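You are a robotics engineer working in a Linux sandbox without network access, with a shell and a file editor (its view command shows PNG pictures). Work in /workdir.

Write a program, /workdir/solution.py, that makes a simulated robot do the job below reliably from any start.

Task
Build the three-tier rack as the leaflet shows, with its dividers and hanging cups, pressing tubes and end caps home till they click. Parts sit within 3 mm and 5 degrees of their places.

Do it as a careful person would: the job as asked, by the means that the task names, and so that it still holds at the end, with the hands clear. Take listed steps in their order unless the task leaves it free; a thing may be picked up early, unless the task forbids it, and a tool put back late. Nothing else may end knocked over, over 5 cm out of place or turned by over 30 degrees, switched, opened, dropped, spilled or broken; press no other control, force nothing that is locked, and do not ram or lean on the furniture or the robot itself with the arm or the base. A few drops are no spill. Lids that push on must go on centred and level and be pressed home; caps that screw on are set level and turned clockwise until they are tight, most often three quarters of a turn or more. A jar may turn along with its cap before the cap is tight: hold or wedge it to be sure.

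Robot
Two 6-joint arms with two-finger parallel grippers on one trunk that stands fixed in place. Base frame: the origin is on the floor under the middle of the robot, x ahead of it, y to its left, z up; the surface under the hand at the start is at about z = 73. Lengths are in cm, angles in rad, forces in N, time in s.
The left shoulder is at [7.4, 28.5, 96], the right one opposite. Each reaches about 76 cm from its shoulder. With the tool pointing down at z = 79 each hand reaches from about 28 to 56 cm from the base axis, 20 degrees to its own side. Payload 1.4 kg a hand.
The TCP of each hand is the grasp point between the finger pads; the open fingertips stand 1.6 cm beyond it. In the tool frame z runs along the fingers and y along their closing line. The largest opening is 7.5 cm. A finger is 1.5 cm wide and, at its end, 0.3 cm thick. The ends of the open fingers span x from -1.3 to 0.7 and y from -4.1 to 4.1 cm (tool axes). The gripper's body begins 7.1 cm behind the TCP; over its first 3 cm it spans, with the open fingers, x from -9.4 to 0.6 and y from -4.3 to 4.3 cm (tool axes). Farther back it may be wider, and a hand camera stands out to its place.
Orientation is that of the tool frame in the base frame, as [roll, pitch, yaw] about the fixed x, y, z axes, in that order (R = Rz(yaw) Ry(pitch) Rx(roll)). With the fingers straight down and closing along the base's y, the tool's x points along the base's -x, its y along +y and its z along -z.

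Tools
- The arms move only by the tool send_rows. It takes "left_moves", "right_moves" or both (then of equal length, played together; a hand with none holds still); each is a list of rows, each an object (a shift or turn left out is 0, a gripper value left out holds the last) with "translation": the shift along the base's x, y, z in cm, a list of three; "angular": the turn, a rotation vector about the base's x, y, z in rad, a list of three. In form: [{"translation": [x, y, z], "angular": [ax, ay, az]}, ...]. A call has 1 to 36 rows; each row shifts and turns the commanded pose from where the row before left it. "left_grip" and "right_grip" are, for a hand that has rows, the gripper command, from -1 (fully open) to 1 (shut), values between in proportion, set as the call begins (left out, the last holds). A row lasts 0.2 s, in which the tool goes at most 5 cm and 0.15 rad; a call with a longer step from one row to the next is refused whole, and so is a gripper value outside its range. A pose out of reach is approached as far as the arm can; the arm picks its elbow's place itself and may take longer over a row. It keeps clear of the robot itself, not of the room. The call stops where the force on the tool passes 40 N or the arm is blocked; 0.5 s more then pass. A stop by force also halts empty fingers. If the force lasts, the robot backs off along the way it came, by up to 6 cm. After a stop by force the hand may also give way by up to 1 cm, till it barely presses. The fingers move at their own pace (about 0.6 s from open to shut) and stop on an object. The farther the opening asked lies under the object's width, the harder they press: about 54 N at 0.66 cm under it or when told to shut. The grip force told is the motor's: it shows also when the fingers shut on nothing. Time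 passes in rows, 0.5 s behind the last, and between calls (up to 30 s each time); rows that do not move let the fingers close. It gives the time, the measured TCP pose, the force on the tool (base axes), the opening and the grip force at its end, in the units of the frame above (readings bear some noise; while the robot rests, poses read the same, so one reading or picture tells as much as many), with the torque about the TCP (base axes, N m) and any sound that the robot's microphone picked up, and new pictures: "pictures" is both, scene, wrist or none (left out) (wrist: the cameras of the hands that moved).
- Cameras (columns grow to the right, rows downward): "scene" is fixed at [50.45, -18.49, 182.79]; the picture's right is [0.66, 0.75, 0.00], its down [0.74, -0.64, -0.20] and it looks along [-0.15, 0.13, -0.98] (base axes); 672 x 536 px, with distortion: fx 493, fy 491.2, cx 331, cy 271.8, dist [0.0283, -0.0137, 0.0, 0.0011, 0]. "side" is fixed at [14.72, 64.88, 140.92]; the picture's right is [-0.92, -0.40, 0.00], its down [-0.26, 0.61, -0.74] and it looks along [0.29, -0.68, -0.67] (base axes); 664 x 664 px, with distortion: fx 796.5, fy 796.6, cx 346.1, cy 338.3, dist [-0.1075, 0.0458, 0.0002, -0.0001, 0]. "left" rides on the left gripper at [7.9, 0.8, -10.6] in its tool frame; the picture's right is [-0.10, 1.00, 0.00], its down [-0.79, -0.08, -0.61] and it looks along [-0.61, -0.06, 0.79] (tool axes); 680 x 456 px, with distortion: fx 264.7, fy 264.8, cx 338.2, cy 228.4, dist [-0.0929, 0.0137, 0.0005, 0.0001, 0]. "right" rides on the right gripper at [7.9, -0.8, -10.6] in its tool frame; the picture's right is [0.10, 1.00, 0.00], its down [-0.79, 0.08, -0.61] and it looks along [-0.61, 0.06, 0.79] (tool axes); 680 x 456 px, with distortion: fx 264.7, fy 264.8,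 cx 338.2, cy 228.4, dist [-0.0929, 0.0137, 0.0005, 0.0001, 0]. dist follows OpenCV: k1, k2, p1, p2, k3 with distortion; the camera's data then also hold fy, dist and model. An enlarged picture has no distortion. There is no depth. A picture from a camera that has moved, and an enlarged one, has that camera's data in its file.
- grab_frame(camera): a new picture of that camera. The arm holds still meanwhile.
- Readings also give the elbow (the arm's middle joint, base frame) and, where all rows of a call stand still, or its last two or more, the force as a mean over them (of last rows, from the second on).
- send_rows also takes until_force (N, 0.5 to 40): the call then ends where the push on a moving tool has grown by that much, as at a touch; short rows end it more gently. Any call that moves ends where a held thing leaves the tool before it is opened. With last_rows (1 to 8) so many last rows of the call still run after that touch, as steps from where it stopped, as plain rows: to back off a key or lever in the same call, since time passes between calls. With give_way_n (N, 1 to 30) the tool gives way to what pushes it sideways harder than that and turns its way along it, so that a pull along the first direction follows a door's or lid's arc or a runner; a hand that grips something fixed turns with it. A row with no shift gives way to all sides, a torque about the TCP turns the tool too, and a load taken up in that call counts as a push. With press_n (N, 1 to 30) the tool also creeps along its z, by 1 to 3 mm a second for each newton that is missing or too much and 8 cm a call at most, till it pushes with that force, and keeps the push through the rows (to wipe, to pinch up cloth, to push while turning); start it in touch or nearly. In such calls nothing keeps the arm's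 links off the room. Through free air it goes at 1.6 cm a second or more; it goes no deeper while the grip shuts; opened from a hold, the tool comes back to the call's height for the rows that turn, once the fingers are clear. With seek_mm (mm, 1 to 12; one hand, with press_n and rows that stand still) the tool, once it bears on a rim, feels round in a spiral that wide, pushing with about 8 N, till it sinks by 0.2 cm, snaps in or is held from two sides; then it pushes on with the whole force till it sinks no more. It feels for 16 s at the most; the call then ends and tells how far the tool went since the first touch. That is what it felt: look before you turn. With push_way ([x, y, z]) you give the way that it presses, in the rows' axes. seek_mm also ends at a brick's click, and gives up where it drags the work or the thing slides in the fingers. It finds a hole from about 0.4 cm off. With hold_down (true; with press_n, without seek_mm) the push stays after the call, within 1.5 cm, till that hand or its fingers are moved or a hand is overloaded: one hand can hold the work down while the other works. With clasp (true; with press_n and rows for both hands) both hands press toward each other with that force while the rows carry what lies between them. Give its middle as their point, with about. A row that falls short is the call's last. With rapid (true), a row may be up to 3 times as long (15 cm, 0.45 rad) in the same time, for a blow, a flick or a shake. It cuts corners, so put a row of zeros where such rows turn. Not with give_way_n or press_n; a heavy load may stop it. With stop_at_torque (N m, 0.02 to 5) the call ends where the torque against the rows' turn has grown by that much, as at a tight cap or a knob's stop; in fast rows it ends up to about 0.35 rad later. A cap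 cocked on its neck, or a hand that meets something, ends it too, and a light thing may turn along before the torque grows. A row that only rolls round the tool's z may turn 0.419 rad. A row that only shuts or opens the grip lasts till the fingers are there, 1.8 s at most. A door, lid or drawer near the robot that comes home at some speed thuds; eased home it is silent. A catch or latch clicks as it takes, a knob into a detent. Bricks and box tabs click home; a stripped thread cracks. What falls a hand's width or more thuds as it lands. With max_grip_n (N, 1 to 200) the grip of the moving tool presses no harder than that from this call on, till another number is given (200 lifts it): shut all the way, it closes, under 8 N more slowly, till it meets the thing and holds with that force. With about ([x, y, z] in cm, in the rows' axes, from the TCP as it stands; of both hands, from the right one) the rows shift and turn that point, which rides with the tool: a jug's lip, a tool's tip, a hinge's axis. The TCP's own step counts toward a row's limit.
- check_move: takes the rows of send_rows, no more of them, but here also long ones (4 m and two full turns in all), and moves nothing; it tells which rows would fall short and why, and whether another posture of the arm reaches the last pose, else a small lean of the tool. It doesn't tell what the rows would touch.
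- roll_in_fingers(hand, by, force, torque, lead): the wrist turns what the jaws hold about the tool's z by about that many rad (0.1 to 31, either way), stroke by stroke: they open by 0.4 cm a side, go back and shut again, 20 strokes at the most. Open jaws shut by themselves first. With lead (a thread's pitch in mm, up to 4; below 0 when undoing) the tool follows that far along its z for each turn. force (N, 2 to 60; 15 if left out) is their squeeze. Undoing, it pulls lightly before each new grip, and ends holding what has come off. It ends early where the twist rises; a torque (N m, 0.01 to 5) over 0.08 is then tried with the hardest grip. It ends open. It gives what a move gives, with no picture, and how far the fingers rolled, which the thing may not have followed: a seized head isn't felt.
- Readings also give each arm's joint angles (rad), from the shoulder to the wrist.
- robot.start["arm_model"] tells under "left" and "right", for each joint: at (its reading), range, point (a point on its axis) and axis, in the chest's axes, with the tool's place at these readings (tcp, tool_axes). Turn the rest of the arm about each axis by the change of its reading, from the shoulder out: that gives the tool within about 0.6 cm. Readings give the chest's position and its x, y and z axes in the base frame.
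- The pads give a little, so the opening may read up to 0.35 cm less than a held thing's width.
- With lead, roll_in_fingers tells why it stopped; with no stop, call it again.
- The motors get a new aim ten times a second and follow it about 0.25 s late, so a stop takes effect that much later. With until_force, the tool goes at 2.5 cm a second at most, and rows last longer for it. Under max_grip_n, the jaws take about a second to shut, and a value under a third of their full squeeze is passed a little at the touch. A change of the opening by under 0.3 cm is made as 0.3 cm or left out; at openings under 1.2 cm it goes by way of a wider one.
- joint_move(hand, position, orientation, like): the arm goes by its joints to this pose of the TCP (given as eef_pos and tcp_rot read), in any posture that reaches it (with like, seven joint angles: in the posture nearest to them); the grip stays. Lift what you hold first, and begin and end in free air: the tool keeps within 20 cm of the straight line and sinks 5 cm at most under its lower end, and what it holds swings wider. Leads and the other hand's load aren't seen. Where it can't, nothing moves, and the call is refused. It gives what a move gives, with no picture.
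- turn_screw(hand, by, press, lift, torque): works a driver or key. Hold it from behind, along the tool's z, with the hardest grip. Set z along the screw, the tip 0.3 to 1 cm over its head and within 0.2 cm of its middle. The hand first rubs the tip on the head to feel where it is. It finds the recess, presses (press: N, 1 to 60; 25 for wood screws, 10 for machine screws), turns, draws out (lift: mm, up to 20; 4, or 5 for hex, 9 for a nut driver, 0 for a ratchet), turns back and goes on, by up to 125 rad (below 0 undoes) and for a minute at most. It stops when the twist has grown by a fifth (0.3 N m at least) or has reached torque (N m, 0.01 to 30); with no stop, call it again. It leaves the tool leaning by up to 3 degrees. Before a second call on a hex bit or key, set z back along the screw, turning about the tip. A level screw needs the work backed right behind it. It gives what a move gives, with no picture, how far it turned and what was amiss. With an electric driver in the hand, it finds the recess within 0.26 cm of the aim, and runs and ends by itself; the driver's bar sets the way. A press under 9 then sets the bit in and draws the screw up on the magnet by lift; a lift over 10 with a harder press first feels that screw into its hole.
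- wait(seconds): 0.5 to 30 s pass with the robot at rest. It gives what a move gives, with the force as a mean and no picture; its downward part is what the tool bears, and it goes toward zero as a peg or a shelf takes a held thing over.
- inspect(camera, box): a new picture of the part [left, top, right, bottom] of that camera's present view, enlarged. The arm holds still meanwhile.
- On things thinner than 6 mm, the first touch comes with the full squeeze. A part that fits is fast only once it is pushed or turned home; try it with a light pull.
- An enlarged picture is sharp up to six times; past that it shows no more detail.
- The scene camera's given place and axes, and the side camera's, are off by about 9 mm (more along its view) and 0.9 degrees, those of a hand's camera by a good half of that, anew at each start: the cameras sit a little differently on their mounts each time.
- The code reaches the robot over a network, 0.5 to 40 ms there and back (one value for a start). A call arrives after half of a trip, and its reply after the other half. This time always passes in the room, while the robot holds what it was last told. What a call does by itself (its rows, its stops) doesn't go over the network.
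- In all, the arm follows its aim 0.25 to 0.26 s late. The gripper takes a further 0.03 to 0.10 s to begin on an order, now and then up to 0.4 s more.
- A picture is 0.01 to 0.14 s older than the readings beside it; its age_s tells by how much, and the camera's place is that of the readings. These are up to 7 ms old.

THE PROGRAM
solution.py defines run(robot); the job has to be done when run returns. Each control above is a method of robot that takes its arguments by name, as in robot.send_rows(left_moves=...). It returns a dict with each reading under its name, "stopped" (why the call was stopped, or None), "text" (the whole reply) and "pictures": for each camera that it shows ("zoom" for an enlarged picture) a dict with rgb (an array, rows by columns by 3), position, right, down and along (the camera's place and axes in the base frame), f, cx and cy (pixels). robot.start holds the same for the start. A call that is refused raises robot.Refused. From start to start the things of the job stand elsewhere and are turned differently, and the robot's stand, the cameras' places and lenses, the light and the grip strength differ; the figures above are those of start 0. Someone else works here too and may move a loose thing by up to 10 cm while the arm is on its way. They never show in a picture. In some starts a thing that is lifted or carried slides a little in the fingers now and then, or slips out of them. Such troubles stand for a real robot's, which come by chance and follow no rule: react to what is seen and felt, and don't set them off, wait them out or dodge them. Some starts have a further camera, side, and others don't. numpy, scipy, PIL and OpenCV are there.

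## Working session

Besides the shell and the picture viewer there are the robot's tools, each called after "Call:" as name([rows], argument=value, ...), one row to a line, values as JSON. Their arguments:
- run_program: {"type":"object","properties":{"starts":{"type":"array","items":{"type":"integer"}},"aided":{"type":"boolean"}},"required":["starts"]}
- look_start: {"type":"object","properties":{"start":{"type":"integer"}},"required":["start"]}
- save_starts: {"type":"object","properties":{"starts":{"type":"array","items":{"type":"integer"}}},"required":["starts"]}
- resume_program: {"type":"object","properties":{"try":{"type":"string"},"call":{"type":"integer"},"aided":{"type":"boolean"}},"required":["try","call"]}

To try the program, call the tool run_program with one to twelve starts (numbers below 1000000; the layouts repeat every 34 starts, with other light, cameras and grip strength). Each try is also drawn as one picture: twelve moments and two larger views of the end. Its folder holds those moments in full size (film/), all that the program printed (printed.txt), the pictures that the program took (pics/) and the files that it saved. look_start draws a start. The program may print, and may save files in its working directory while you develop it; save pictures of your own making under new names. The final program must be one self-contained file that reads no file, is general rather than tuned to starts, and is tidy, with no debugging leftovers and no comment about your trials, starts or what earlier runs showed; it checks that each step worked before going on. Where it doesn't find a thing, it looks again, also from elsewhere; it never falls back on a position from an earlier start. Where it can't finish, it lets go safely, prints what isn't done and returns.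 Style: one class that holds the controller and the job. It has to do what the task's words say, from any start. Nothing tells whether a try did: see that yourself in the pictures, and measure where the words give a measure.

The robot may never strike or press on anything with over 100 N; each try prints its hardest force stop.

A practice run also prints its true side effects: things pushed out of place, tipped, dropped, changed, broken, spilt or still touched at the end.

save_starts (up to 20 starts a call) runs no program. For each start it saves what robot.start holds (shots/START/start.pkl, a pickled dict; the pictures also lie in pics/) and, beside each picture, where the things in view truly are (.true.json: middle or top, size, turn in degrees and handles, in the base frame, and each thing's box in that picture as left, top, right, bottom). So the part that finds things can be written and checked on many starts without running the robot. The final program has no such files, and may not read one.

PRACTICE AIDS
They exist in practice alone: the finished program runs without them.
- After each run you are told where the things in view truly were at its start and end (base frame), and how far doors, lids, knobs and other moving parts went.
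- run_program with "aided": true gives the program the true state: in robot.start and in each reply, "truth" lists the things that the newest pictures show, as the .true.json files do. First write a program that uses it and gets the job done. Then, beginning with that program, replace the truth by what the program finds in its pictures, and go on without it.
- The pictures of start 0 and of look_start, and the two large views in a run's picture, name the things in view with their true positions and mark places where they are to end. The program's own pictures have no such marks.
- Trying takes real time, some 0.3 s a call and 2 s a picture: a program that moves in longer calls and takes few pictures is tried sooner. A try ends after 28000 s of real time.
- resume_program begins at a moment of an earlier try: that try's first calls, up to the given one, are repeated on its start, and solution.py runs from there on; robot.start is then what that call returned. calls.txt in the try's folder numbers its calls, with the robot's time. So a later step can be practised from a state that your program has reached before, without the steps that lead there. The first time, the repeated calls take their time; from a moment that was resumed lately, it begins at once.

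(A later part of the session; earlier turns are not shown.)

```bash
cd /workdir; cat dev/src/g_job.py
```

```text
    # ------------------------------------------------------------ choosing grasps and views

    def effort(self, arm, tools, openings, obstacles):
        """How awkward each tool pose is to come to and to leave; infinite where it can't be done."""
        poses = np.stack([tools, tools @ pose((0, 0, -BACK)), shifted(tools, BACK * UP)])
        q = inverse(arm, poses.reshape(-1, 4, 4)).reshape(3, -1, 6)
        worst = strain(arm, q).max(0)
        cost = np.where((worst < 1 + 0.15 * self.variety) & (abs(q - q[0]).max((0, 2)) < 1), 2 * worst, np.inf)
        points, opening = hand_skin(arm.side)
        for angles in q[:2]:
            good = np.flatnonzero(cost < np.inf)
            for i in np.array_split(good, len(good) // 200 + 1) if len(good) else ():
                hand = points + opening * openings[i, None, None]
                room = self.room(arm, angles[i], hand, obstacles, 0.07 - 0.03 * self.variety)
                cost[i] += np.where(room > 0, 1.5 * np.exp(-room.clip(0) / 0.5), np.inf)
        return cost

    def options(self, arm, part, poses, holds, extra=()):
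        """For each pose of a part and each grasp, the least effort of an arm and the tool pose for it."""
        tools = np.array(poses)[:, None] @ part.turns[:, None, None] @ holds.tools
        openings = np.broadcast_to(holds.openings, tools.shape[:3]).ravel()
        obstacles = self.obstacles(arm, part, other=False) + list(extra)
        cost = self.effort(arm, tools.reshape(-1, 4, 4), openings, obstacles).reshape(tools.shape[:3])
        best = cost.argmin(0), *np.indices(cost.shape[1:])
        return cost[best], tools[best]

    def holds(self, arm, part):
        """The grasps that an arm has or can get on a part, with their effort and their present tool poses."""
        if part.parent is arm:
            return Record(tools=inv(part.local)[None], widths=[arm.width], openings=[arm.opening], costs=np.zeros(1),
                          starts=[self.where(arm)])
        (cost,), (starts,) = self.options(arm, part, [self.where(part)], part.grasps)
        cost += part.grasps.costs + self.variety * self.rng.random(len(cost))
        fields = dict(vars(part.grasps), costs=cost, starts=starts)
        return Record(**{name: values[cost < np.inf] for name, values in fields.items()})

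    def moves(self, part, goals):
        """For each goal, the best way of taking a part there with one grasp."""
        best = [Record(cost=np.inf)] * len(goals)
        for arm in [part.parent] if part.parent.bias is not None else self.arms:
            holds = self.holds(arm, part)
            if len(holds.costs) == 0:
                continue
            costs, tools = self.options(arm, part, goals, holds)
            for k, cost in enumerate(costs + holds.costs):
                i = cost.argmin()
                if cost[i] < best[k].cost:
                    best[k] = Record(cost=cost[i], arm=arm, part=part, tool=holds.tools[i], width=holds.widths[i],
                                     opening=holds.openings[i], start=inv(self.where(part)) @ holds.starts[i],
                                     goal=tools[k, i] @ inv(holds.tools[i]))
        return best

    def taking(self, part, extra):
        """The least effort of taking a part where it is, with some more obstacles."""
        return min((self.options(arm, part, [self.where(part)], part.grasps, extra)[0] + part.grasps.costs).min()
                   for arm in self.arms)

    def onward(self, part, spots, goal, extra=()):
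        """The effort of taking a part from each spot to the goal; high if that needs a further stop."""
        best = np.full(len(spots), np.inf)
        for arm in self.arms:
            taking = self.options(arm, part, spots, part.grasps, extra)[0] + part.grasps.costs
            placing = self.options(arm, part, [goal], part.grasps, extra)[0]
            best = np.minimum(best, (taking + np.minimum(placing, 10)).min(1))
        return best

    def stopover(self, part, goal=None, extra=()):
        """A move to a free spot on the mat from which the part can go on to the goal."""
        count = 4000 // len(part.turns)
        places = self.rng.uniform(-1, 1, (2000, 3)) * (*MAT, np.pi)
        spots = np.array([pose((x, y, 0), yaw * UP) for x, y, yaw in places]) @ part.rest
        spots = spots[(abs(carried(spots, part.shape.box)[..., :2]) < np.subtract(MAT, 1)).all((1, 2))]
        spots = self.where(self.table) @ spots
        others = [(self.where(p), p.shape) for p in self.parts if p is not part] + list(extra)
        room = clearance(carried(spots, part.skin[::3]), others, 4).min(1)
        keep = np.flatnonzero(room > np.clip(room.max() - 1, 1, 2.6))[:count // 5]
        moves = self.moves(part, spots[keep]) if len(keep) else []
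        costs = np.array([move.cost for move in moves]) + (4 - room[keep]) / 2
        best = [i for i in np.argsort(costs)[:count // 20 + 20] if costs[i] < np.inf]
        costs = costs[best]
        if best and goal is not None:
            costs += self.onward(part, spots[keep[best]], goal, extra)
        if not (costs < np.inf).any():
            if self.variety > 0.8 and part.parent is self.table:
                self.lose(part)
            raise RuntimeError(f"no grasp takes the {part.name} to its place")
        return moves[best[costs.argmin()]]

    def watch(self, arm, points, busy=()):
        """Takes a hand's camera to where it sees the points, clear of the busy shapes."""
        middle, count = points.mean(0), 1500
        bearing = np.arctan2(*(middle - arm.points[0])[1::-1])
        tools = np.array([downward(yaw, tilt) @ pose(turn=(lean, 0, 0)) for yaw, tilt, lean in
                          self.rng.uniform((bearing - 1.5, -0.3, -0.3), (bearing + 1.5, 1.5, 0.3), (count, 3))])
        sight = self.rng.triangular(20, 20, 48, (count, 1)) * (tools[:, :3, :3] @ unit(np.array([-0.35, 0, 1])))
        tools[:, :3, 3] = middle - sight - tools[:, :3, :3] @ arm.mount[:3, 3]
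        tools = np.r_[[self.where(arm)], tools]
        q, obstacles = inverse(arm, tools), self.obstacles(arm) + list(busy)
        good = np.flatnonzero(strain(arm, q) < 0.7)[:600]
        good = good[self.room(arm, q[good], self.bulk(arm), obstacles) > 2.9][:100]
        things = self.obstacles(self.other(arm), other=False) + self.robot_shapes(self.other(arm))
        across = unit(np.cross(middle - self.where(self.other(arm).eye)[:3, 3], UP))
        scores = []
        for i in good:
            back = inv(tools[i] @ arm.eye.local)
            X = apply(back, points)
            seen = (abs(project(arm.eye.view, X) / arm.eye.view.size - 0.5) < 0.45).all(1) & (X[:, 2] > 5)
            own = tools[i], hand_shape(OPEN, arm.side)
            seen &= ~hidden(X, [(back @ T, body.solids[:8]) for T, body in [own]]
                            + [(back @ T, body.solids) for T, body in things])
            scores.append(seen.mean() + 0.4 * abs(across @ unit(middle - inv(back)[:3, 3]))
                          - norm(X.mean(0)) / 100 + (0.1 - self.variety) * (i == 0))
        return any(i == 0 or self.drive(arm, q[i]) for i in good[np.argsort(scores)[::-1][:3]])

    # ------------------------------------------------------------ handling

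    def pick(self, move):
        """Takes the part of a move, unless it is held already."""
        arm, part = move.arm, move.part
        if arm.load is part:
            return
        arm.opening = move.opening
        self.grip(arm, arm.opening)
        self.travel(arm, self.where(part) @ move.start @ pose((0, 0, -BACK)))
        shown = [p for p in self.parts if p is part.parent] + [part]
        for back in (2.5, 0):
            self.loosen(part, (0.1, 0.1, 0.02, 0.003, 0.003, 0.01))
            seen = self.look(arm.eye, *shown)
            if not seen[-1] and back:
                self.lose(part if seen[0] else self.root(part))
                raise RuntimeError(f"the {part.name} is not where it was")
            T = self.where(part) @ move.start @ pose((0, 0, -back))
            if not back:
                self.trim(arm)
            miss = self.glide(arm, T)
        if norm(miss) > 0.7:
            raise RuntimeError(f"the fingers do not get to the {part.name}")
        self.settle(arm, T, np.eye(3), 0.25, 2)
        miss = (inv(self.where(arm)) @ T)[:3, 3] * (1, 0, 1)
        self.grip(arm, 0)
        if not max(move.width - 0.4, 0.08) < arm.width < move.width + 0.3:
            raise RuntimeError(f"the fingers missed the {part.name}")
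        self.put(part, arm, shifted(inv(move.tool), miss), GRIPPED)
        arm.load, arm.hold = part, arm.width
        self.withdraw(arm)
        self.look(arm.eye, part)

    def release(self, arm, base):
        part, arm.load = arm.load, None
        self.attach(part, base)
        self.loosen(part, (0.1, 0.1, 0.1, 0.02, 0.02, 0.02))
        self.withdraw(arm)

    def shift(self, move):
        """Takes a part to another spot on the mat."""
        self.pick(move)
        arm, part = move.arm, move.part
        self.travel(arm, shifted(move.goal @ inv(part.local), 3 * UP))
        self.look(arm.eye, part)
        self.glide(arm, shifted(move.goal @ inv(part.local), UP))
        self.trim(arm)
        self.glide(arm, shifted(move.goal @ inv(part.local), -0.15 * UP), pace=0.3)
        self.release(arm, self.table)
        self.put(part, self.table, inv(self.where(self.table)) @ move.goal, 2 * np.array(RESTING))
        if not self.look(arm.eye, part)[0]:
            self.lose(part)
            raise RuntimeError(f"the {part.name} is not where it was put")

    def fetch(self, name, goal):
        """The best move of such a part to the goal, after turning it on the mat if need be."""
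        parts = [arm.load for arm in self.arms if arm.load] or self.named(name)
        parts.sort(key=lambda part: norm(self.where(part)[:2, 3] - goal[:2, 3]))
        for _ in range(3 * bool(parts)):
            for part in parts:
                move, = self.moves(part, [goal])
                if move.cost < np.inf:
                    return move
            self.shift(self.stopover(parts[0], goal))
        raise RuntimeError(f"no grasp takes the {name} to its place" if parts else f"no {name} is to be found")

    def seated(self, arm, base, seat, way=np.eye(4)):
        """The tool pose at which the load is in its seat, or at a pose on its way there."""
        return self.where(base) @ seat @ way @ inv(arm.load.local)

    def approach(self, arm, base, seat):
        """Brings the load over its seat, and the other hand's camera to where it sees both."""
        part, other = arm.load, self.other(arm)
        self.travel(arm, shifted(self.seated(arm, base, seat, part.way[0]), 1.8 * UP))
        lowest = part.skin[part.skin[:, 2] < part.skin[:, 2].min() + 2.5]
        points = apply(self.where(base) @ seat @ part.way[0], lowest[self.rng.permutation(len(lowest))[:40]])
        tools = self.seated(arm, base, seat) @ raised(0, -BACK)
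        self.grip(other, OPEN)
        self.watch(other, points, [body for q in inverse(arm, tools) for body in self.robot_shapes(arm, q)])

    def line_up(self, arm, base, seat):
        """Looks at the load and its seat from two sides, and moves till the one is over the other."""
        part = arm.load
        mates = [p for p in self.parts if p is base or p.parent is base and p.name.endswith("tube")]
        self.loosen(self.base, (0.1, 0.1, 0, 0, 0, 0.01))
        for _ in range(4):
            seen = np.any([self.look(each.eye, *mates, part) for each in (arm, self.other(arm))], 0)
            if not seen[:-1].any():
                self.lose(self.base)
                raise RuntimeError("the rack is not where it was")
            if not seen[-1]:
                raise RuntimeError(f"the {part.name} does not show in the fingers")
            T = self.seated(arm, base, seat, part.way[0])
            if norm(gap(T, self.where(arm))[0] * (1, 1, 0.5)) < 0.25:
                return
            if self.glide(arm, T, pace=0.6)[2] > 0.9:
                raise RuntimeError(f"something is in the {part.name}'s way")
            self.trim(arm)

    def lead_in(self, arm, base, seat, aside):
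        """Leads the load into its seat, aiming a little aside; tells whether it got past the rim."""
        part = arm.load
        axes = (self.where(base) @ seat)[:3, :part.tight]
        way = [shifted(self.seated(arm, base, seat, step), axes @ aside[:part.tight]) for step in part.way]
        self.settle(arm, way[0], axes)
        for T in way[1:]:
            if self.glide(arm, T, pace=0.3)[2] > 0.7 and T is not way[-1]:
                return False
        for _ in range(5 * (part.name == "cup")):
            for each in self.arms:
                self.look(each.eye, base, part)
            if self.settle(arm, self.seated(arm, base, seat, part.way[-1]), axes, 0.07):
                break
        return True

    def press(self, arm, base, seat):
        """Pushes the load down, ever harder till it clicks; tells whether it is deep in its seat."""
        part, point, home = arm.load, (self.where(base) @ seat)[:3, 3], self.seated(arm, base, seat)
        down = unit(0.08 * unit((self.where(base)[:3, 3] - point) * (1, 1, 0)) * (part.force > 0) - UP)
        height = gap(home, self.where(arm))[0][2]
        if height < 0.45 and part.name == "cup":
            return True
        arm.sag = np.zeros(6)
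        with suppress(RuntimeError):
            for force in np.arange(3, part.force + 4, 2.5):
                self.push(arm, shifted(home, max(height, 0) * UP), point, force * down)
                height = gap(home, self.where(arm))[0][2]
                if self.clicked or height > 0.8 and force > 5 or height < -1.2:
                    break
        self.push(arm, shifted(home, max(height, 0) * UP), point, 2 * self.clicked * down)
        return -1.2 < height < 0.5

    def regrip(self, arm, base, seat):
        """Takes the load higher up while it stands in its seat, lest the fingers bear on the rim."""
        part = arm.load
        self.grip(arm, arm.opening)
        self.glide(arm, shifted(self.seated(arm, base, seat), 0.55 * UP))
        self.grip(arm, 0)
        self.put(part, arm, inv(self.where(arm)) @ self.where(base) @ seat @ pose(0.15 * UP), GRIPPED)
        if arm.width < arm.hold / 2:
            self.release(arm, base)
            raise RuntimeError(f"the fingers missed the {part.name}")

    def go_home(self, arm, base, seat, aside):
        """One go at setting the load into its seat; tells whether it is home."""
        clicks, self.clicked = arm.load.force > 0, False
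        try:
            deep = self.lead_in(arm, base, seat, aside) and self.press(arm, base, seat)
            if deep and clicks and not self.clicked:
                self.note("REGRIP", arm.load.name)
                self.regrip(arm, base, seat)
                self.press(arm, base, seat)
        except RuntimeError:
            if not (clicks and self.clicked and arm.load):
                raise
        return self.clicked if clicks else deep

    def insert(self, arm, base, seat):
        """Sets the load into its seat and lets go; each further go aims farther round it, and against the drift."""
        part, turn, drift = arm.load, self.rng.uniform(0, 2 * np.pi), np.zeros(2)
        self.approach(arm, base, seat)
        for go in range(5):
            self.line_up(arm, base, seat)
            aside = 0.1 * go ** 0.5 * np.array([np.cos(turn + 2.4 * go), np.sin(turn + 2.4 * go)])
            if self.go_home(arm, base, seat, aside - drift):
                part.done = part.force > 0
                self.release(arm, base)
                if part.done and not self.clicked:
                    part.done = False
                    raise RuntimeError(f"the {part.name} has come loose")
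                return
            if not part.force:
                drift += 0.7 * np.clip((inv(self.where(base) @ seat) @ self.where(part))[:2, 3] - aside, -0.3, 0.3)
            self.note("AGAIN", part.name, drift)
            self.glide(arm, shifted(self.seated(arm, base, seat, part.way[0]), 0.8 * UP), pace=0.6)
            self.loosen(part, np.multiply(SLIPPED, 0.3))
        raise RuntimeError(f"the {part.name} does not go in")

    def shows_seated(self, eye, part):
        """Whether a picture shows a part where it is thought to be, and no better askew."""
        view = self.portrait(eye, [part.parent, part])
        if view is None or not self.refine(view, part.parent):
            return False
        fit, wide = self.fit(view, part), self.fit(view, part, part, ASKEW)
        if fit is None or fit.quality < 0.6 or wide and better(wide, fit) > 0.15:
            return False
        self.update(fit.H, fit.info, fit.pull, fit.floor)
        return True

    def check(self, part, seat, eyes):
        """Makes sure by sight that a part sits in its seat; a cup may also be off along its wall."""
        part.done = False
        self.put(part, part.parent, seat, (0.04, 0.04, 0.04, 0.01, 0.01, 0.005))
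        self.cov[part.slot.start, part.slot.start] += 0.06 * (part.name == "cup")
        for arm in [None] + self.arms:
            if arm:
                self.watch(arm, apply(self.where(part), part.skin[::5]))
                eyes = [arm.eye, self.other(arm).eye]
            if any([self.shows_seated(eye, part) for eye in eyes]):
                off = (inv(seat) @ part.local)[0, 3]
                self.note("seated", part.name, eyes[0].name, self.where(part.parent)[1, 0] * np.array([seat[0, 3], off * seat[0, 0]]), gap(seat, part.local)[0][1:])
                if abs(off) > 0.17 + self.variety / 15:
                    part.lead -= 0.6 * off
                    raise RuntimeError(f"the {part.name} sits {abs(off):.1f} cm beside its place")
                part.done = True
                return
        self.loosen(part, ASKEW)
        if not any([self.look(each.eye, part.parent, part)[1] for each in self.arms]):
            self.lose(part)
        raise RuntimeError(f"the {part.name} does not sit in its place")

    def install(self, name, base, seat):
        """Brings a part of that name into a seat of the base, unless one has clicked in there."""
        part = self.occupant(base, seat)
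        if part and part.done:
            return part
        move = self.fetch(name, self.where(base) @ seat)
        arm, part, seat = move.arm, move.part, inv(self.where(base)) @ move.goal
        self.pick(move)
        self.insert(arm, base, seat @ pose((part.lead, 0, 0)))
        if not part.done:
            self.check(part, seat, [arm.eye, self.other(arm).eye])
        self.put(part, base, seat, SEATED)
        return part

    def recover(self):
        """Gets the hands clear, gives up a grasp that keeps failing, and looks for what is missing."""
        for arm in self.arms:
            if arm.load and arm.width < arm.hold / 2:
                self.lose(arm.load)
                arm.load = None
            if self.room(arm, (arm.q + arm.bias)[None], self.bulk(arm), self.obstacles(arm))[0] < 1.2:
                with suppress(RuntimeError):
                    self.withdraw(arm)
            if arm.load and arm.load.name != "divider" and self.variety > 1:
                with suppress(RuntimeError):
                    self.shift(self.stopover(arm.load))
        self.search_everywhere()
        if self.base in self.missing and self.base.done:
            raise RuntimeError("the rack is not to be found")

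    def attempt(self, step, *args):
        """Runs a step; after trouble it recovers and tries again, with more and more variety."""
        for count in range(ATTEMPTS):
            self.variety = 2 * count / ATTEMPTS
            try:
                if count:
                    self.recover()
                return step(*args)
            except RuntimeError as error:
                self.note("TROUBLE", error)
                if count == ATTEMPTS - 1:
                    raise error

    # ------------------------------------------------------------ the job

    def named(self, name):
        return [part for part in self.parts if part.name == name and not part.done]

    def choose_site(self):
        """Where on the mat's near side the rack stands free and both arms reach its top."""
        mat = self.where(self.table)
        sites = np.array([pose((max(mat[0, 3] - MAT[0] + 7.5, 34), y, mat[2, 3]), np.pi / 2 * UP)
                          for y in mat[1, 3] + np.arange(-30, 30)])
        others = [(self.where(part), part.shape) for part in self.parts if part.name not in ("cream tray", "cup")]
        room = clearance(carried(sites, self.base.skin[::3]), others, 5).min(1)
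        return sites[(abs(sites[:, 1, 3] + 1) + 2 * np.exp(3 - room)).argmin()]

    def clear_site(self, site):
        """Moves loose parts away that the rack would hem in."""
        rack = [fence(site, (-11, -6.4, 0), (11, 6.4, 3 * TRAY_HEIGHT + 18.5))]
        top = site @ pose((0, 0, 2 * TRAY_HEIGHT + 17.5))
        goals = {"cup": top @ HOOKS[0], "cap": top @ pose((*SOCKETS[-1], TRAY_HEIGHT))}
        for arm in self.arms:
            if arm.load:
                self.shift(self.stopover(arm.load, extra=rack * (arm.load is not self.base)))
        for part in self.named("cup") + [cap for cap in self.named("cap") if cap.parent is self.table]:
            free, hemmed = (self.taking(part, extra) for extra in ([], rack))
            near = clearance(apply(self.where(part), part.skin), rack).min() < 1.7
            if near and not self.base.done or hemmed > free + (1.5 if self.base.done else 0.3):
                self.shift(self.stopover(part, goals[part.name], rack))

    def lay_base(self):
        site = self.choose_site()
        self.clear_site(site)
        self.shift(self.fetch("cream tray", site))
        self.base.done = True

    def merge_top(self, tray):
        """Makes one shape of the top tray, its caps and the tubes under it, which fits more surely."""
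        posts = [part for part in self.parts if part.name in ("cap", "blue tube")]
        pieces = [(self.relative(part, tray)[0][:3, 3], part.shape) for part in [tray] + posts]
        tray.shape = shape([body.edges + np.r_[place, np.zeros(7), place] for place, body in pieces],
                           *(s.points + place for place, body in pieces for s in body.solids))
        self.parts = [part for part in self.parts if part not in posts]

    def check_cups(self, tray, seats):
        """Checks both cups from above with the hands clear; one that was found off its place is hung anew."""
        cups = [self.install("cup", tray, seat) for seat in seats]
        for arm in self.arms:
            self.park(arm)
        for cup, seat in zip(cups, seats):
            self.check(cup, seat, [self.scene])

    def build(self):
        """The leaflet's steps in their order."""
        self.attempt(self.survey)
        self.attempt(self.count_parts)
        self.attempt(self.lay_base)
        self.attempt(self.clear_site, self.where(self.base))
        base = self.base
        for ribs, post, length, tray in (((-2.7, 2.7), "white tube", 10, "green tray"),
                                         ([0], "blue tube", 7.5, "pink tray"), ([0], "cap", 0, None)):
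            for x in ribs:
                self.attempt(self.install, "divider", base, pose((x, 0, TRAY_FLOOR)))
            reach = self.arms[post != "white tube"].points[0]
            for x, y in sorted(SOCKETS, key=lambda s: -norm(apply(self.where(base), (*s, 0)) - reach)):
                self.attempt(self.install, post, base, pose((x, y, TRAY_HEIGHT)))
            if tray:
                base = self.attempt(self.install, tray, base, pose((0, 0, TRAY_HEIGHT + length)))
        self.merge_top(base)
        seats = pose(turn=np.pi * UP * (self.where(base)[0, 1] > 0)) @ HOOKS
        for seat in seats:
            self.attempt(self.install, "cup", base, seat)
        self.attempt(self.check_cups, base, seats)

    def finish(self):
        """Lays down what a hand still holds, and takes both hands aside."""
        for arm in self.arms:
            with suppress(RuntimeError, self.robot.Refused):
                if arm.load:
                    self.shift(self.stopover(arm.load))
                self.park(arm)

    def run(self):
        try:
            self.build()
        except (RuntimeError, self.robot.Refused) as error:
            undone = ", ".join(part.name for part in self.nodes if not getattr(part, "done", True)
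                               and not part.name.endswith("holder"))
            print(f"Stopped, as {error}. Not in place: {undone}.")
        self.finish()


def run(robot):
    RackBuilder(robot).run()
```

```bash
cd /workdir; cat dev/src/e_core.py
```

```text
# ---------------------------------------------------------------- the controller and the job

REACH = np.array([45, 45, 35, 25, 20, 14])
STIFFNESS = np.array([8000, 8000, 8000, 1000, 1000, 1000])
STILL = {"translation": [0, 0, 0]}
OPEN, BACK, LIFT = 7.5, 6.0, 4.0
ATTEMPTS = 7
RESTING = 0.2, 0.2, 0.01, 0.002, 0.002, 0.02
GUESSED = 0.4, 0.4, 0.02, 0.004, 0.004, 0.1
SHIFTED = 0.8, 0.8, 0.1, 0.005, 0.005, 0.1
LEANING = 0.6, 0.6, 0.8, 0.1, 0.1, 0.06
GRIPPED = 0.25, 0.03, 0.25, 0.008, 0.04, 0.008
SLIPPED = 0.5, 0.02, 0.5, 0.005, 0.1, 0.005
ASKEW = 0.5, 0.5, 0.5, 0.06, 0.06, 0.06
IN_HOLDER = 0.08, 0.08, 0.02, 0.005, 0.005, 0.005
SEATED = 0.02, 0.02, 0.02, 0.005, 0.005, 0.005


class RackBuilder:
    """Trouble in a step is raised as RuntimeError; the step is then tried anew."""

    def __init__(self, robot):
        self.robot, self.reading, self.clicked = robot, robot.start, False
        self.rng = np.random.default_rng(0)
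        self.nodes, self.cov = [], np.zeros((0, 0))
        self.kit, self.parts = kit(), []
        self.missing = [self.node(np.eye(4), np.zeros(6), name=name, tint=tint, done=False, cargo=[], lead=0, **fields)
                        for name, (count, tint, fields) in self.kit.items() for _ in range(count)]
        self.base, = (part for part in self.missing if part.name == "cream tray")
        self.variety = 0
        self.trunk = np.eye(4), shape([], corners((-15, -44, 76), (15.1, 44, 90)), corners((-6, -4, 90), (4, 4, 170)))
        self.fences = [fence(np.eye(4), (15, -80, 0), (90, 80, 14))]
        self.table = self.node(pose(TABLE * UP), np.zeros(6), name="mat", shape=shape(
            [loft(block(*MAT, -0.3, 0)[1:], 1.0)], corners((-200, -200, -20), (200, 200, 0))))
        self.arms = [self.new_arm(name) for name in ("left", "right")]
        scene = robot.start["pictures"]["scene"]
        self.scene = self.node(camera_pose(scene), (0.6, 0.6, 1.2, 0.012, 0.012, 0.012),
                               name="scene", view=lens(scene))

    def new_arm(self, name):
        arm = self.node(np.eye(4), np.zeros(6), **vars(arm_model(self.robot.start, name)))
        arm.q = arm.aim = self.joints(arm)
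        arm.sag = np.zeros(6)
        arm.bias, arm.bias_slot = np.zeros(6), self.grow((0.015, 0.015, 0.015, 0.03, 0.05, 0.05))
        picture = self.robot.start["pictures"][name]
        arm.mount = inv(forward(arm, arm.q)) @ camera_pose(picture)
        arm.eye = self.node(arm.mount, (0.3, 0.3, 0.6, 0.006, 0.006, 0.006), arm, name=name, view=lens(picture))
        arm.width = arm.opening = self.reading[name + "_width"]
        arm.load = None
        arm.limbs = limb_shapes(arm)
        arm.skins = [skin(limb.points, 4) for limb in arm.limbs]
        return arm

    def other(self, arm):
        return self.arms[arm is self.arms[0]]

    # ------------------------------------------------------------ the estimate

    def grow(self, spread):
        """Adds six states to the filter."""
        n = len(self.cov)
        self.cov = np.pad(self.cov, (0, 6))
        self.cov[n:, n:] = np.diag(np.square(spread))
        return slice(n, n + 6)

    def node(self, local, spread, parent=None, **fields):
        """An uncertain pose, local to a parent; its states are a twist in its own axes."""
        self.nodes.append(Record(local=local, parent=parent, slot=self.grow(spread), bias=None, **fields))
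        return self.nodes[-1]

    def where(self, node):
        if node is None:
            return np.eye(4)
        base = self.where(node.parent) if node.bias is None else forward(node, node.q + node.bias)
        return base @ node.local

    def rates(self, node):
        """A node's twist in the base frame per unit of each state."""
        if node is None:
            return np.zeros((6, len(self.cov)))
        J = self.rates(node.parent)
        J[:, node.slot] = adjoint(self.where(node))
        if node.bias is not None:
            J[:, node.bias_slot] = joint_rates(node, node.q + node.bias)
        return J

    def relative(self, node, other):
        """A node's pose in another's axes, and its twist there per unit of each state."""
        T = self.where(node)
        return inv(self.where(other)) @ T, adjoint(inv(T)) @ (self.rates(node) - self.rates(other))

    def update(self, H, info, pull, floor):
        """Takes in what is known of the twist H @ states, and trusts it no finer than floor."""
        gain = self.cov @ H.T @ inv(np.eye(6) + info @ (H @ self.cov @ H.T + floor))
        step = gain @ pull
        self.cov -= gain @ info @ H @ self.cov
        self.cov = (self.cov + self.cov.T) / 2
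        for node in self.nodes:
            node.local = node.local @ pose(*step[node.slot].reshape(2, 3))
        for arm in self.arms:
            arm.bias = arm.bias + step[arm.bias_slot]

    def doubt(self, node, spread):
        """A covariance from spreads along the tool's axes, or the base's about the node's middle."""
        T, arm = self.where(node), node.parent or node
        axes = pose(apply(T, node.shape.centre)) if arm.bias is None else self.where(arm)
        A = adjoint(inv(T) @ axes) * spread
        return A @ A.T

    def loosen(self, node, spread, keep=1.0):
        self.cov[node.slot] *= keep
        self.cov[:, node.slot] *= keep
        self.cov[node.slot, node.slot] += self.doubt(node, spread)

    def attach(self, node, parent):
        """From now on the node rides with this parent."""
        node.local, H = self.relative(node, parent)
        node.parent = parent
        F = np.eye(len(self.cov))
        F[node.slot] = H
        self.cov = F @ self.cov @ F.T

    def put(self, node, parent, local, spread):
        """Forgets the node's past and starts from a new pose."""
        node.parent, node.local = parent, local
        self.loosen(node, spread, keep=0)

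    def follow(self, arm, q):
        """Takes new joint readings; the farther the arm has gone, the less its last small error holds."""
        way = norm(REACH * (q - arm.q))
        if way > 0.01:
            keep = 0.97 * np.exp(-way / 40)
            arm.q, arm.local = q, pose(*keep * twist(arm.local).reshape(2, 3))
            spread = np.sqrt(1 - keep ** 2) * np.repeat((0.15, 0.005), 3)
            self.loosen(arm, spread, keep)

    # ------------------------------------------------------------ looking

    def robot_shapes(self, arm, q=None):
        """The (pose, shape) pairs of an arm, with its hand last."""
        q = arm.q + arm.bias if q is None else q
        hand = forward(arm, q) @ arm.local, hand_shape(round(arm.width, 1), arm.side)
        return list(zip(links(arm.screws, q)[1:4], arm.limbs)) + [hand]

    def blockers(self, eye, but=None):
        """What may hide things from a camera, as (pose in its axes, solids)."""
        things = [(self.where(part), part.shape.solids) for part in self.parts if part is not but]
        things.append((self.trunk[0], self.trunk[1].solids))
        for arm in self.arms:
            shapes = [(T, body.solids) for T, body in self.robot_shapes(arm)]
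            things += [(shapes[-1][0], shapes[-1][1][:-2])] if arm.eye is eye else shapes
        back = inv(self.where(eye))
        return [(back @ T, solids) for T, solids in things]

    def picture(self, eye, points=None):
        """A new picture, enlarged to show the points; None if they are out of view."""
        if points is None:
            reply = self.robot.grab_frame(camera=eye.name)
        else:
            X, size = apply(inv(self.where(eye)), points), eye.view.size
            u = project(eye.view, X[X[:, 2] > 2]).clip(0, size)
            if len(u) == 0 or np.ptp(u, axis=0).min() < 2:
                return None
            least = max(1 / 6, 0.028 * eye.view.f[0] / X[:, 2].mean())
            half = size / 2 * min(max(*np.ptp(u, axis=0) / size, least), 1)
            middle = np.clip((u.min(0) + u.max(0)) / 2, half, size - half)
            reply = self.robot.inspect(camera=eye.name, box=np.r_[middle - half, middle + half].astype(int).tolist())
        picture, = reply["pictures"].values()
        if eye.parent is not None:
            self.follow(eye.parent, inverse(eye.parent, camera_pose(picture) @ inv(eye.parent.mount)))
        return Record(eye=eye, shown=[], **vars(lens(picture)))

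    def fit(self, view, part, loose=None, spread=0):
        """Fits a part to a picture, with more doubt about a loose node, without changing the estimate.

        A part's apparent size tells little about its distance.
        """
        prior, H = self.relative(part, view.eye)
        _, width, length = np.sort(np.ptp(part.shape.box, axis=0))
        ray = np.r_[part.shape.centre - inv(prior)[:3, 3], 0, 0, 0] * 0.06 / width
        floor = np.diag(np.repeat((0.012, 0.02 / length), 3) ** 2) + np.outer(ray, ray)
        cov = H @ self.cov @ H.T + floor
        if loose:
            cov += H[:, loose.slot] @ self.doubt(loose, spread) @ H[:, loose.slot].T
        others, sight = self.blockers(view.eye, part), unit(apply(prior, part.shape.centre))

        def blockers(T):
            farther = pose(sight * (sight @ gap(prior, T)[0]))
            return [(T, part.shape.solids)] + [(farther @ other, solids) for other, solids in others]

        fit = fit_shape(view, prior, cov, part.shape.edges, self.where(part)[2, :3], blockers)
        return fit and Record(H=H, floor=floor, **vars(fit))

    def widen(self, view, part, fit, loose, spread, gain):
        """Weighs a poor fit against one with more doubt about a loose node; the doubt stays if that one wins."""
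        wide = (fit.quality < 0.8 or fit.surprise > 4) and self.fit(view, part, loose, spread)
        if wide and wide.quality > 0.6 and better(wide, fit) > gain - 0.1 * (fit.surprise > 4):
            self.loosen(loose, spread)
            return wide
        return fit

    def may_lean(self, root):
        """Whether a part may have come to lie on something, as after a fall."""
        return self.variety > 0 and not root.done and not root.name.endswith("holder")

    def refine(self, view, part):
        """Updates the estimate if the part shows about where it should, and tells whether it did."""
        own = part.parent is view.eye.parent
        fit = None if own and part.name == "divider" else self.fit(view, part)
        if fit is None:
            return False
        if part.parent in self.arms:
            fit = self.widen(view, part, fit, part, SLIPPED, 0.2 if own and part.force else 0.08)
        elif part.parent not in view.shown:
            root = self.root(part)
            fit = self.widen(view, part, fit, root, SHIFTED, 0.08)
            if self.may_lean(root):
                fit = self.widen(view, part, fit, root, LEANING, 0.15)
        if fit.quality < 0.54 - 0.06 * self.variety or fit.surprise > 7:
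            return False
        self.update(fit.H, fit.info, fit.pull, fit.floor)
        view.shown.append(part)
        return True

    def portrait(self, eye, parts, margin=1.5):
        """One picture of the parts."""
        points = np.vstack([apply(self.where(part), part.shape.box) for part in parts])
        return self.picture(eye, (points[:, None] + corners([-margin] * 3, [margin] * 3)).reshape(-1, 3))

    def look(self, eye, *parts, margin=1.5):
        """Looks at the parts; tells of each whether it showed."""
        view = self.portrait(eye, parts, margin)
        return [view is not None and self.refine(view, part) for part in parts]

    def see_fingers(self, arm):
        """Finds how a hand's camera sits from the fingers' outline."""
        view = self.picture(arm.eye)
        prior, H = self.relative(arm, arm.eye)
        floor = np.diag(np.square((0.05, 0.025, 0.05, 0.01, 0.01, 0.01)))
        fit = fit_shape(view, prior, H @ self.cov @ H.T, finger_edges(arm.width), np.zeros(3), lambda T: [])
        if fit is None or fit.quality < 0.7:
            return False
        self.update(H, fit.info, fit.pull, floor)
        return True

    # ------------------------------------------------------------ planning

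    def obstacles(self, arm, but=None, other=True):
        """What an arm has to keep off, as (pose, shape) pairs."""
        things = [(self.where(part), part.shape) for part in self.parts + [self.table]
                  if part.parent is not arm and part is not but]
        things += [self.trunk] + [(self.where(self.table) @ T, body) for T, body in self.fences]
        return things + (self.robot_shapes(self.other(arm)) if other else [])

    def bulk(self, arm):
        """Points on the hand and on its load, in tool axes."""
        points, opening = hand_skin(arm.side)
        load = [apply(arm.load.local, arm.load.skin)] if arm.load else []
        return np.vstack([points + opening * arm.width] + load)

    def room(self, arm, q, hand, obstacles, margin=0.0):
        """The clearance of an arm at each of the true joint angles q.

        With margin, a point loses that share of its distance from the fingertips.
        """
        moved = links(arm.screws, q)
        upper = arm.skins[0][arm.skins[0][:, 2] > arm.points[1, 2] + 8]
        tools = moved[5] @ arm.home
        points = [carried(T, p) for T, p in zip(moved[1:4], [upper] + arm.skins[1:])]
        points = np.concatenate(points + [carried(tools, hand)], 1)
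        room = clearance(points, obstacles)
        if margin:
            room -= margin * np.clip(norm(points - tools[:, None, :3, 3], axis=-1) - 2.5, 0, 15)
        rear = hand_skin(arm.side)[0]
        own = clearance(carried(inv(moved[1]) @ tools, rear[rear[:, 2] < -9]), [(np.eye(4), arm.limbs[0])], 4.5)
        return np.minimum(room.min(1), own.min(1) - 1.5)

    def route(self, arm, goal):
        """Joint angles between which straight moves lead clear of everything to the goal, or None."""
        hand, obstacles = self.bulk(arm), self.obstacles(arm)
        ends = np.array([arm.q + arm.bias, goal])
        T = forward(arm, ends)
        near = [shifted(E, way * d) for E in T for d in (2, 5, 9, 14)
                for way in (UP, -E[:3, 2], UP - E[:3, 2], (-1, 0, 0.3) * np.ones(3))]
        spots = np.r_[ends, inverse(arm, np.array(near))]
        for count in (20, 80, 250, 500):
            mix = ends[0] + self.rng.uniform(-0.2, 1.2, (count, 1)).clip(0, 1) * (goal - ends[0])
            noise = self.rng.normal(size=mix.shape) * self.rng.uniform(0.05, min(0.1 + count / 400, 0.6), (count, 1))
            high = forward(arm, mix + noise)
            high[:, :3, 3] += self.rng.uniform((-8, 0, 0), (2, 0, 22), (count, 3))
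            spots = np.r_[spots, inverse(arm, high)]
            room = self.room(arm, spots, hand, obstacles)
            keep = (np.arange(len(spots)) < 2) | ((strain(arm, spots) < 1) & (room > 1.2))
            spots, room = spots[keep], room[keep]
            way = norm(REACH * (spots[:, None] - spots), axis=-1)
            cost = way * (1 + way * count / 5000) + 10 + 4 * (6 - room[:, None] - room)
            free = np.zeros(way.shape, bool)
            for _ in range(100 + count):
                before = dijkstra(cost, indices=1, return_predecessors=True)[1]
                path = [0]
                while path[-1] > 1 or len(path) == 1:
                    path.append(before[path[-1]])
                if path[-1] < 0:
                    break
                for a, b in zip(path, path[1:]):
                    if not free[a, b]:
                        t = np.linspace(0, 1, int(way[a, b] / 2.5) + 3)[1:-1]
                        need = np.minimum(room[a] + 0.1 * t * way[a, b], room[b] + 0.1 * (1 - t) * way[a, b])
                        q = spots[a] + t[:, None] * (spots[b] - spots[a])
                        free[a, b] = (self.room(arm, q, hand, obstacles) > np.minimum(need - 0.4, 2.3)).all()
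                    if not free[a, b]:
                        cost[a, b] = cost[b, a] = np.inf
                        break
                else:
                    return spots[path[1:]]
        return None

    # ------------------------------------------------------------ moving

    def joints(self, arm):
        return np.array(self.reading[arm.name + "_joint angles"])[JOINTS]

    def take_reading(self, reading):
        self.reading = reading
        for sound in re.findall("snap|click|pop", str(reading.get("heard"))):
            self.clicked = sound != "pop"
        for arm in self.arms:
            arm.width = reading[arm.name + "_width"]
            if abs(self.joints(arm) - arm.q).max() > 0.004:
                self.follow(arm, self.joints(arm))

    def rows(self, arm, aims):
        T = forward(arm, np.vstack([arm.aim, aims]))
        return [{"translation": shift.tolist(), "angular": turn.tolist()} for shift, turn in map(gap, T, T[1:])]

    def allowed(self, arm, aims):
        """Whether the robot itself would follow a run of joint angles."""
        rows = self.rows(arm, aims[::-1][::len(aims) // 36 + 1][::-1])
        with suppress(self.robot.Refused):
            return "short" not in self.robot.check_move(**{arm.name + "_moves": rows})["text"]
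        return True

    def send(self, arm, aims, rest=0, **options):
        """Commands a run of joint angles as rows."""
        rows = self.rows(arm, aims) + [STILL] * rest
        for k in range(0, len(rows), 36):
            self.take_reading(self.robot.send_rows(**{arm.name + "_moves": rows[k:k + 36]}, **options))
            self.follow(arm, self.joints(arm))
            if self.reading["stopped"] or "out of reach" in self.reading["text"]:
                self.halt(arm, self.reading["stopped"] or "out of reach")
        arm.aim = np.array(aims[-1])

    def halt(self, arm, reason):
        """After a move that fell short, aims the arm at where it is."""
        arm.aim, arm.sag = self.joints(arm), np.zeros(6)
        position, orientation, like = (list(self.reading[arm.name + key])
                                       for key in ("_eef_pos", "_tcp_rot", "_joint angles"))
        with suppress(self.robot.Refused):
            self.take_reading(self.robot.joint_move(hand=arm.name, position=position,
                                                    orientation=orientation, like=like))
        raise RuntimeError(f"the {arm.name} arm was stopped ({reason})")

    def legs(self, arm, path, speed=1.0):
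        """Rows of joint angles through the path, easing in and out of each leg."""
        aims = []
        for a, b in zip([arm.aim, *path], path):
            T = forward(arm, np.linspace(a, b, 21))
            steps = norm(list(map(gap, T, T[1:])), axis=-1).max(0) * 20
            count = int(max(steps / (4.5, 0.135)) * np.pi / 2 / speed) + 2
            aims.append(a + (1 - np.cos(np.linspace(0, np.pi, count + 1)[1:, None])) / 2 * (b - a))
        return np.vstack(aims)

    def aim_for(self, arm, T):
        """The joint readings at which the tool truly has pose T."""
        return inverse(arm, T @ inv(arm.local)) - arm.bias

    def drive(self, arm, q):
        """Goes round everything to the true joint angles q; tells whether there was a way."""
        for _ in range(3):
            path = self.route(arm, q)
            if path is None:
                return False
            aims = self.legs(arm, path - arm.bias)
            if self.allowed(arm, aims):
                break
        else:
            return False
        arm.sag = np.zeros(6)
        self.send(arm, aims, rest=1)
        if abs(arm.aim - arm.q).max() > 0.07:
            self.halt(arm, "it fell short")
        if arm.load:
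            self.loosen(arm.load, np.multiply(SLIPPED, 0.2))
        return True

    def travel(self, arm, T):
        """Goes to the tool pose T; an idle arm in the way makes room."""
        q, other = inverse(arm, T), self.other(arm)
        if other.load is None and self.room(arm, q[None], self.bulk(arm), self.robot_shapes(other))[0] < 2.9:
            self.park(other)
        if not (self.drive(arm, q) or other.load is None and self.park(other) and self.drive(arm, q)):
            raise RuntimeError(f"the {arm.name} arm finds no free way")

    def park(self, arm):
        """Takes an arm aside; tells whether it moved."""
        q = inverse(arm, shifted(downward(1.15 * arm.side, 0.35), (20, 60 * arm.side, 102)))
        return abs(q - arm.bias - arm.q).max() > 0.1 and self.drive(arm, q)

    def glide(self, arm, *poses, pace=1.0):
        """Goes straight through tool poses; tells how far the tool ends from the last."""
        path = [forward(arm, arm.aim - arm.sag + arm.bias) @ arm.local]
        for T in poses:
            start, (shift, turn) = path[-1], gap(path[-1], T)
            count = int(max(norm(shift), 15 * norm(turn)) / pace) + 1
            path += [shifted(pose(turn=turn * t) @ shifted(start, -start[:3, 3]), start[:3, 3] + shift * t)
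                     for t in np.linspace(0, 1, count + 1)[1:]]
        aims = self.aim_for(arm, np.array(path[1:]))
        if strain(arm, aims).max() > 1.4:
            raise RuntimeError(f"the {arm.name} arm does not reach that far")
        self.send(arm, aims + arm.sag, rest=1)
        return gap(poses[-1], self.where(arm))[0]

    def withdraw(self, arm):
        """Lifts a load clear, or opens the fingers a little and draws them back, as far as the arm can."""
        if not arm.load:
            self.grip(arm, max(arm.opening, arm.width))
        T, arm.sag = self.where(arm), np.zeros(6)
        way = LIFT * UP if arm.load else -BACK * T[:3, 2]
        poses = np.array([shifted(T, share * way) for share in np.linspace(1, 0, 9)])
        self.glide(arm, poses[np.maximum(strain(arm, self.aim_for(arm, poses)), 1.3).argmin()])

    def trim(self, arm):
        """From now on, aims beyond the goal by what the joints now fall short."""
        arm.sag = np.clip(arm.aim - arm.q, -0.03, 0.03)

    def settle(self, arm, T, axes, within=0.09, goes=6):
        """Corrects the aim till the tool, or its load, is close to where pose T has it along the given axes.

        Tells whether it was there already.
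        """
        held = arm.load.local if arm.load else np.eye(4)
        for go in range(goes):
            error = axes @ axes.T @ gap(T @ held, self.where(arm) @ held)[0]
            if norm(error) < within:
                return go == 0
            arm.sag = arm.sag + self.aim_for(arm, T) - self.aim_for(arm, shifted(T, 0.8 * error))
            self.glide(arm, T)
        return False

    def push(self, arm, T, point, force):
        """Strains the soft joints so that the tool, held at pose T, exerts a force at a point."""
        q = self.aim_for(arm, T)
        torque = joint_rates(arm, q + arm.bias).T @ np.r_[force, np.cross(point, force)]
        self.send(arm, self.legs(arm, [q + torque / STIFFNESS], 0.7), rest=1)

    def grip(self, arm, width):
        if width == 0 or abs(min(width, OPEN) - arm.width) > 0.15:
            self.send(arm, [arm.aim], **{arm.name + "_grip": 1 - min(width, OPEN) / 3.75})
```

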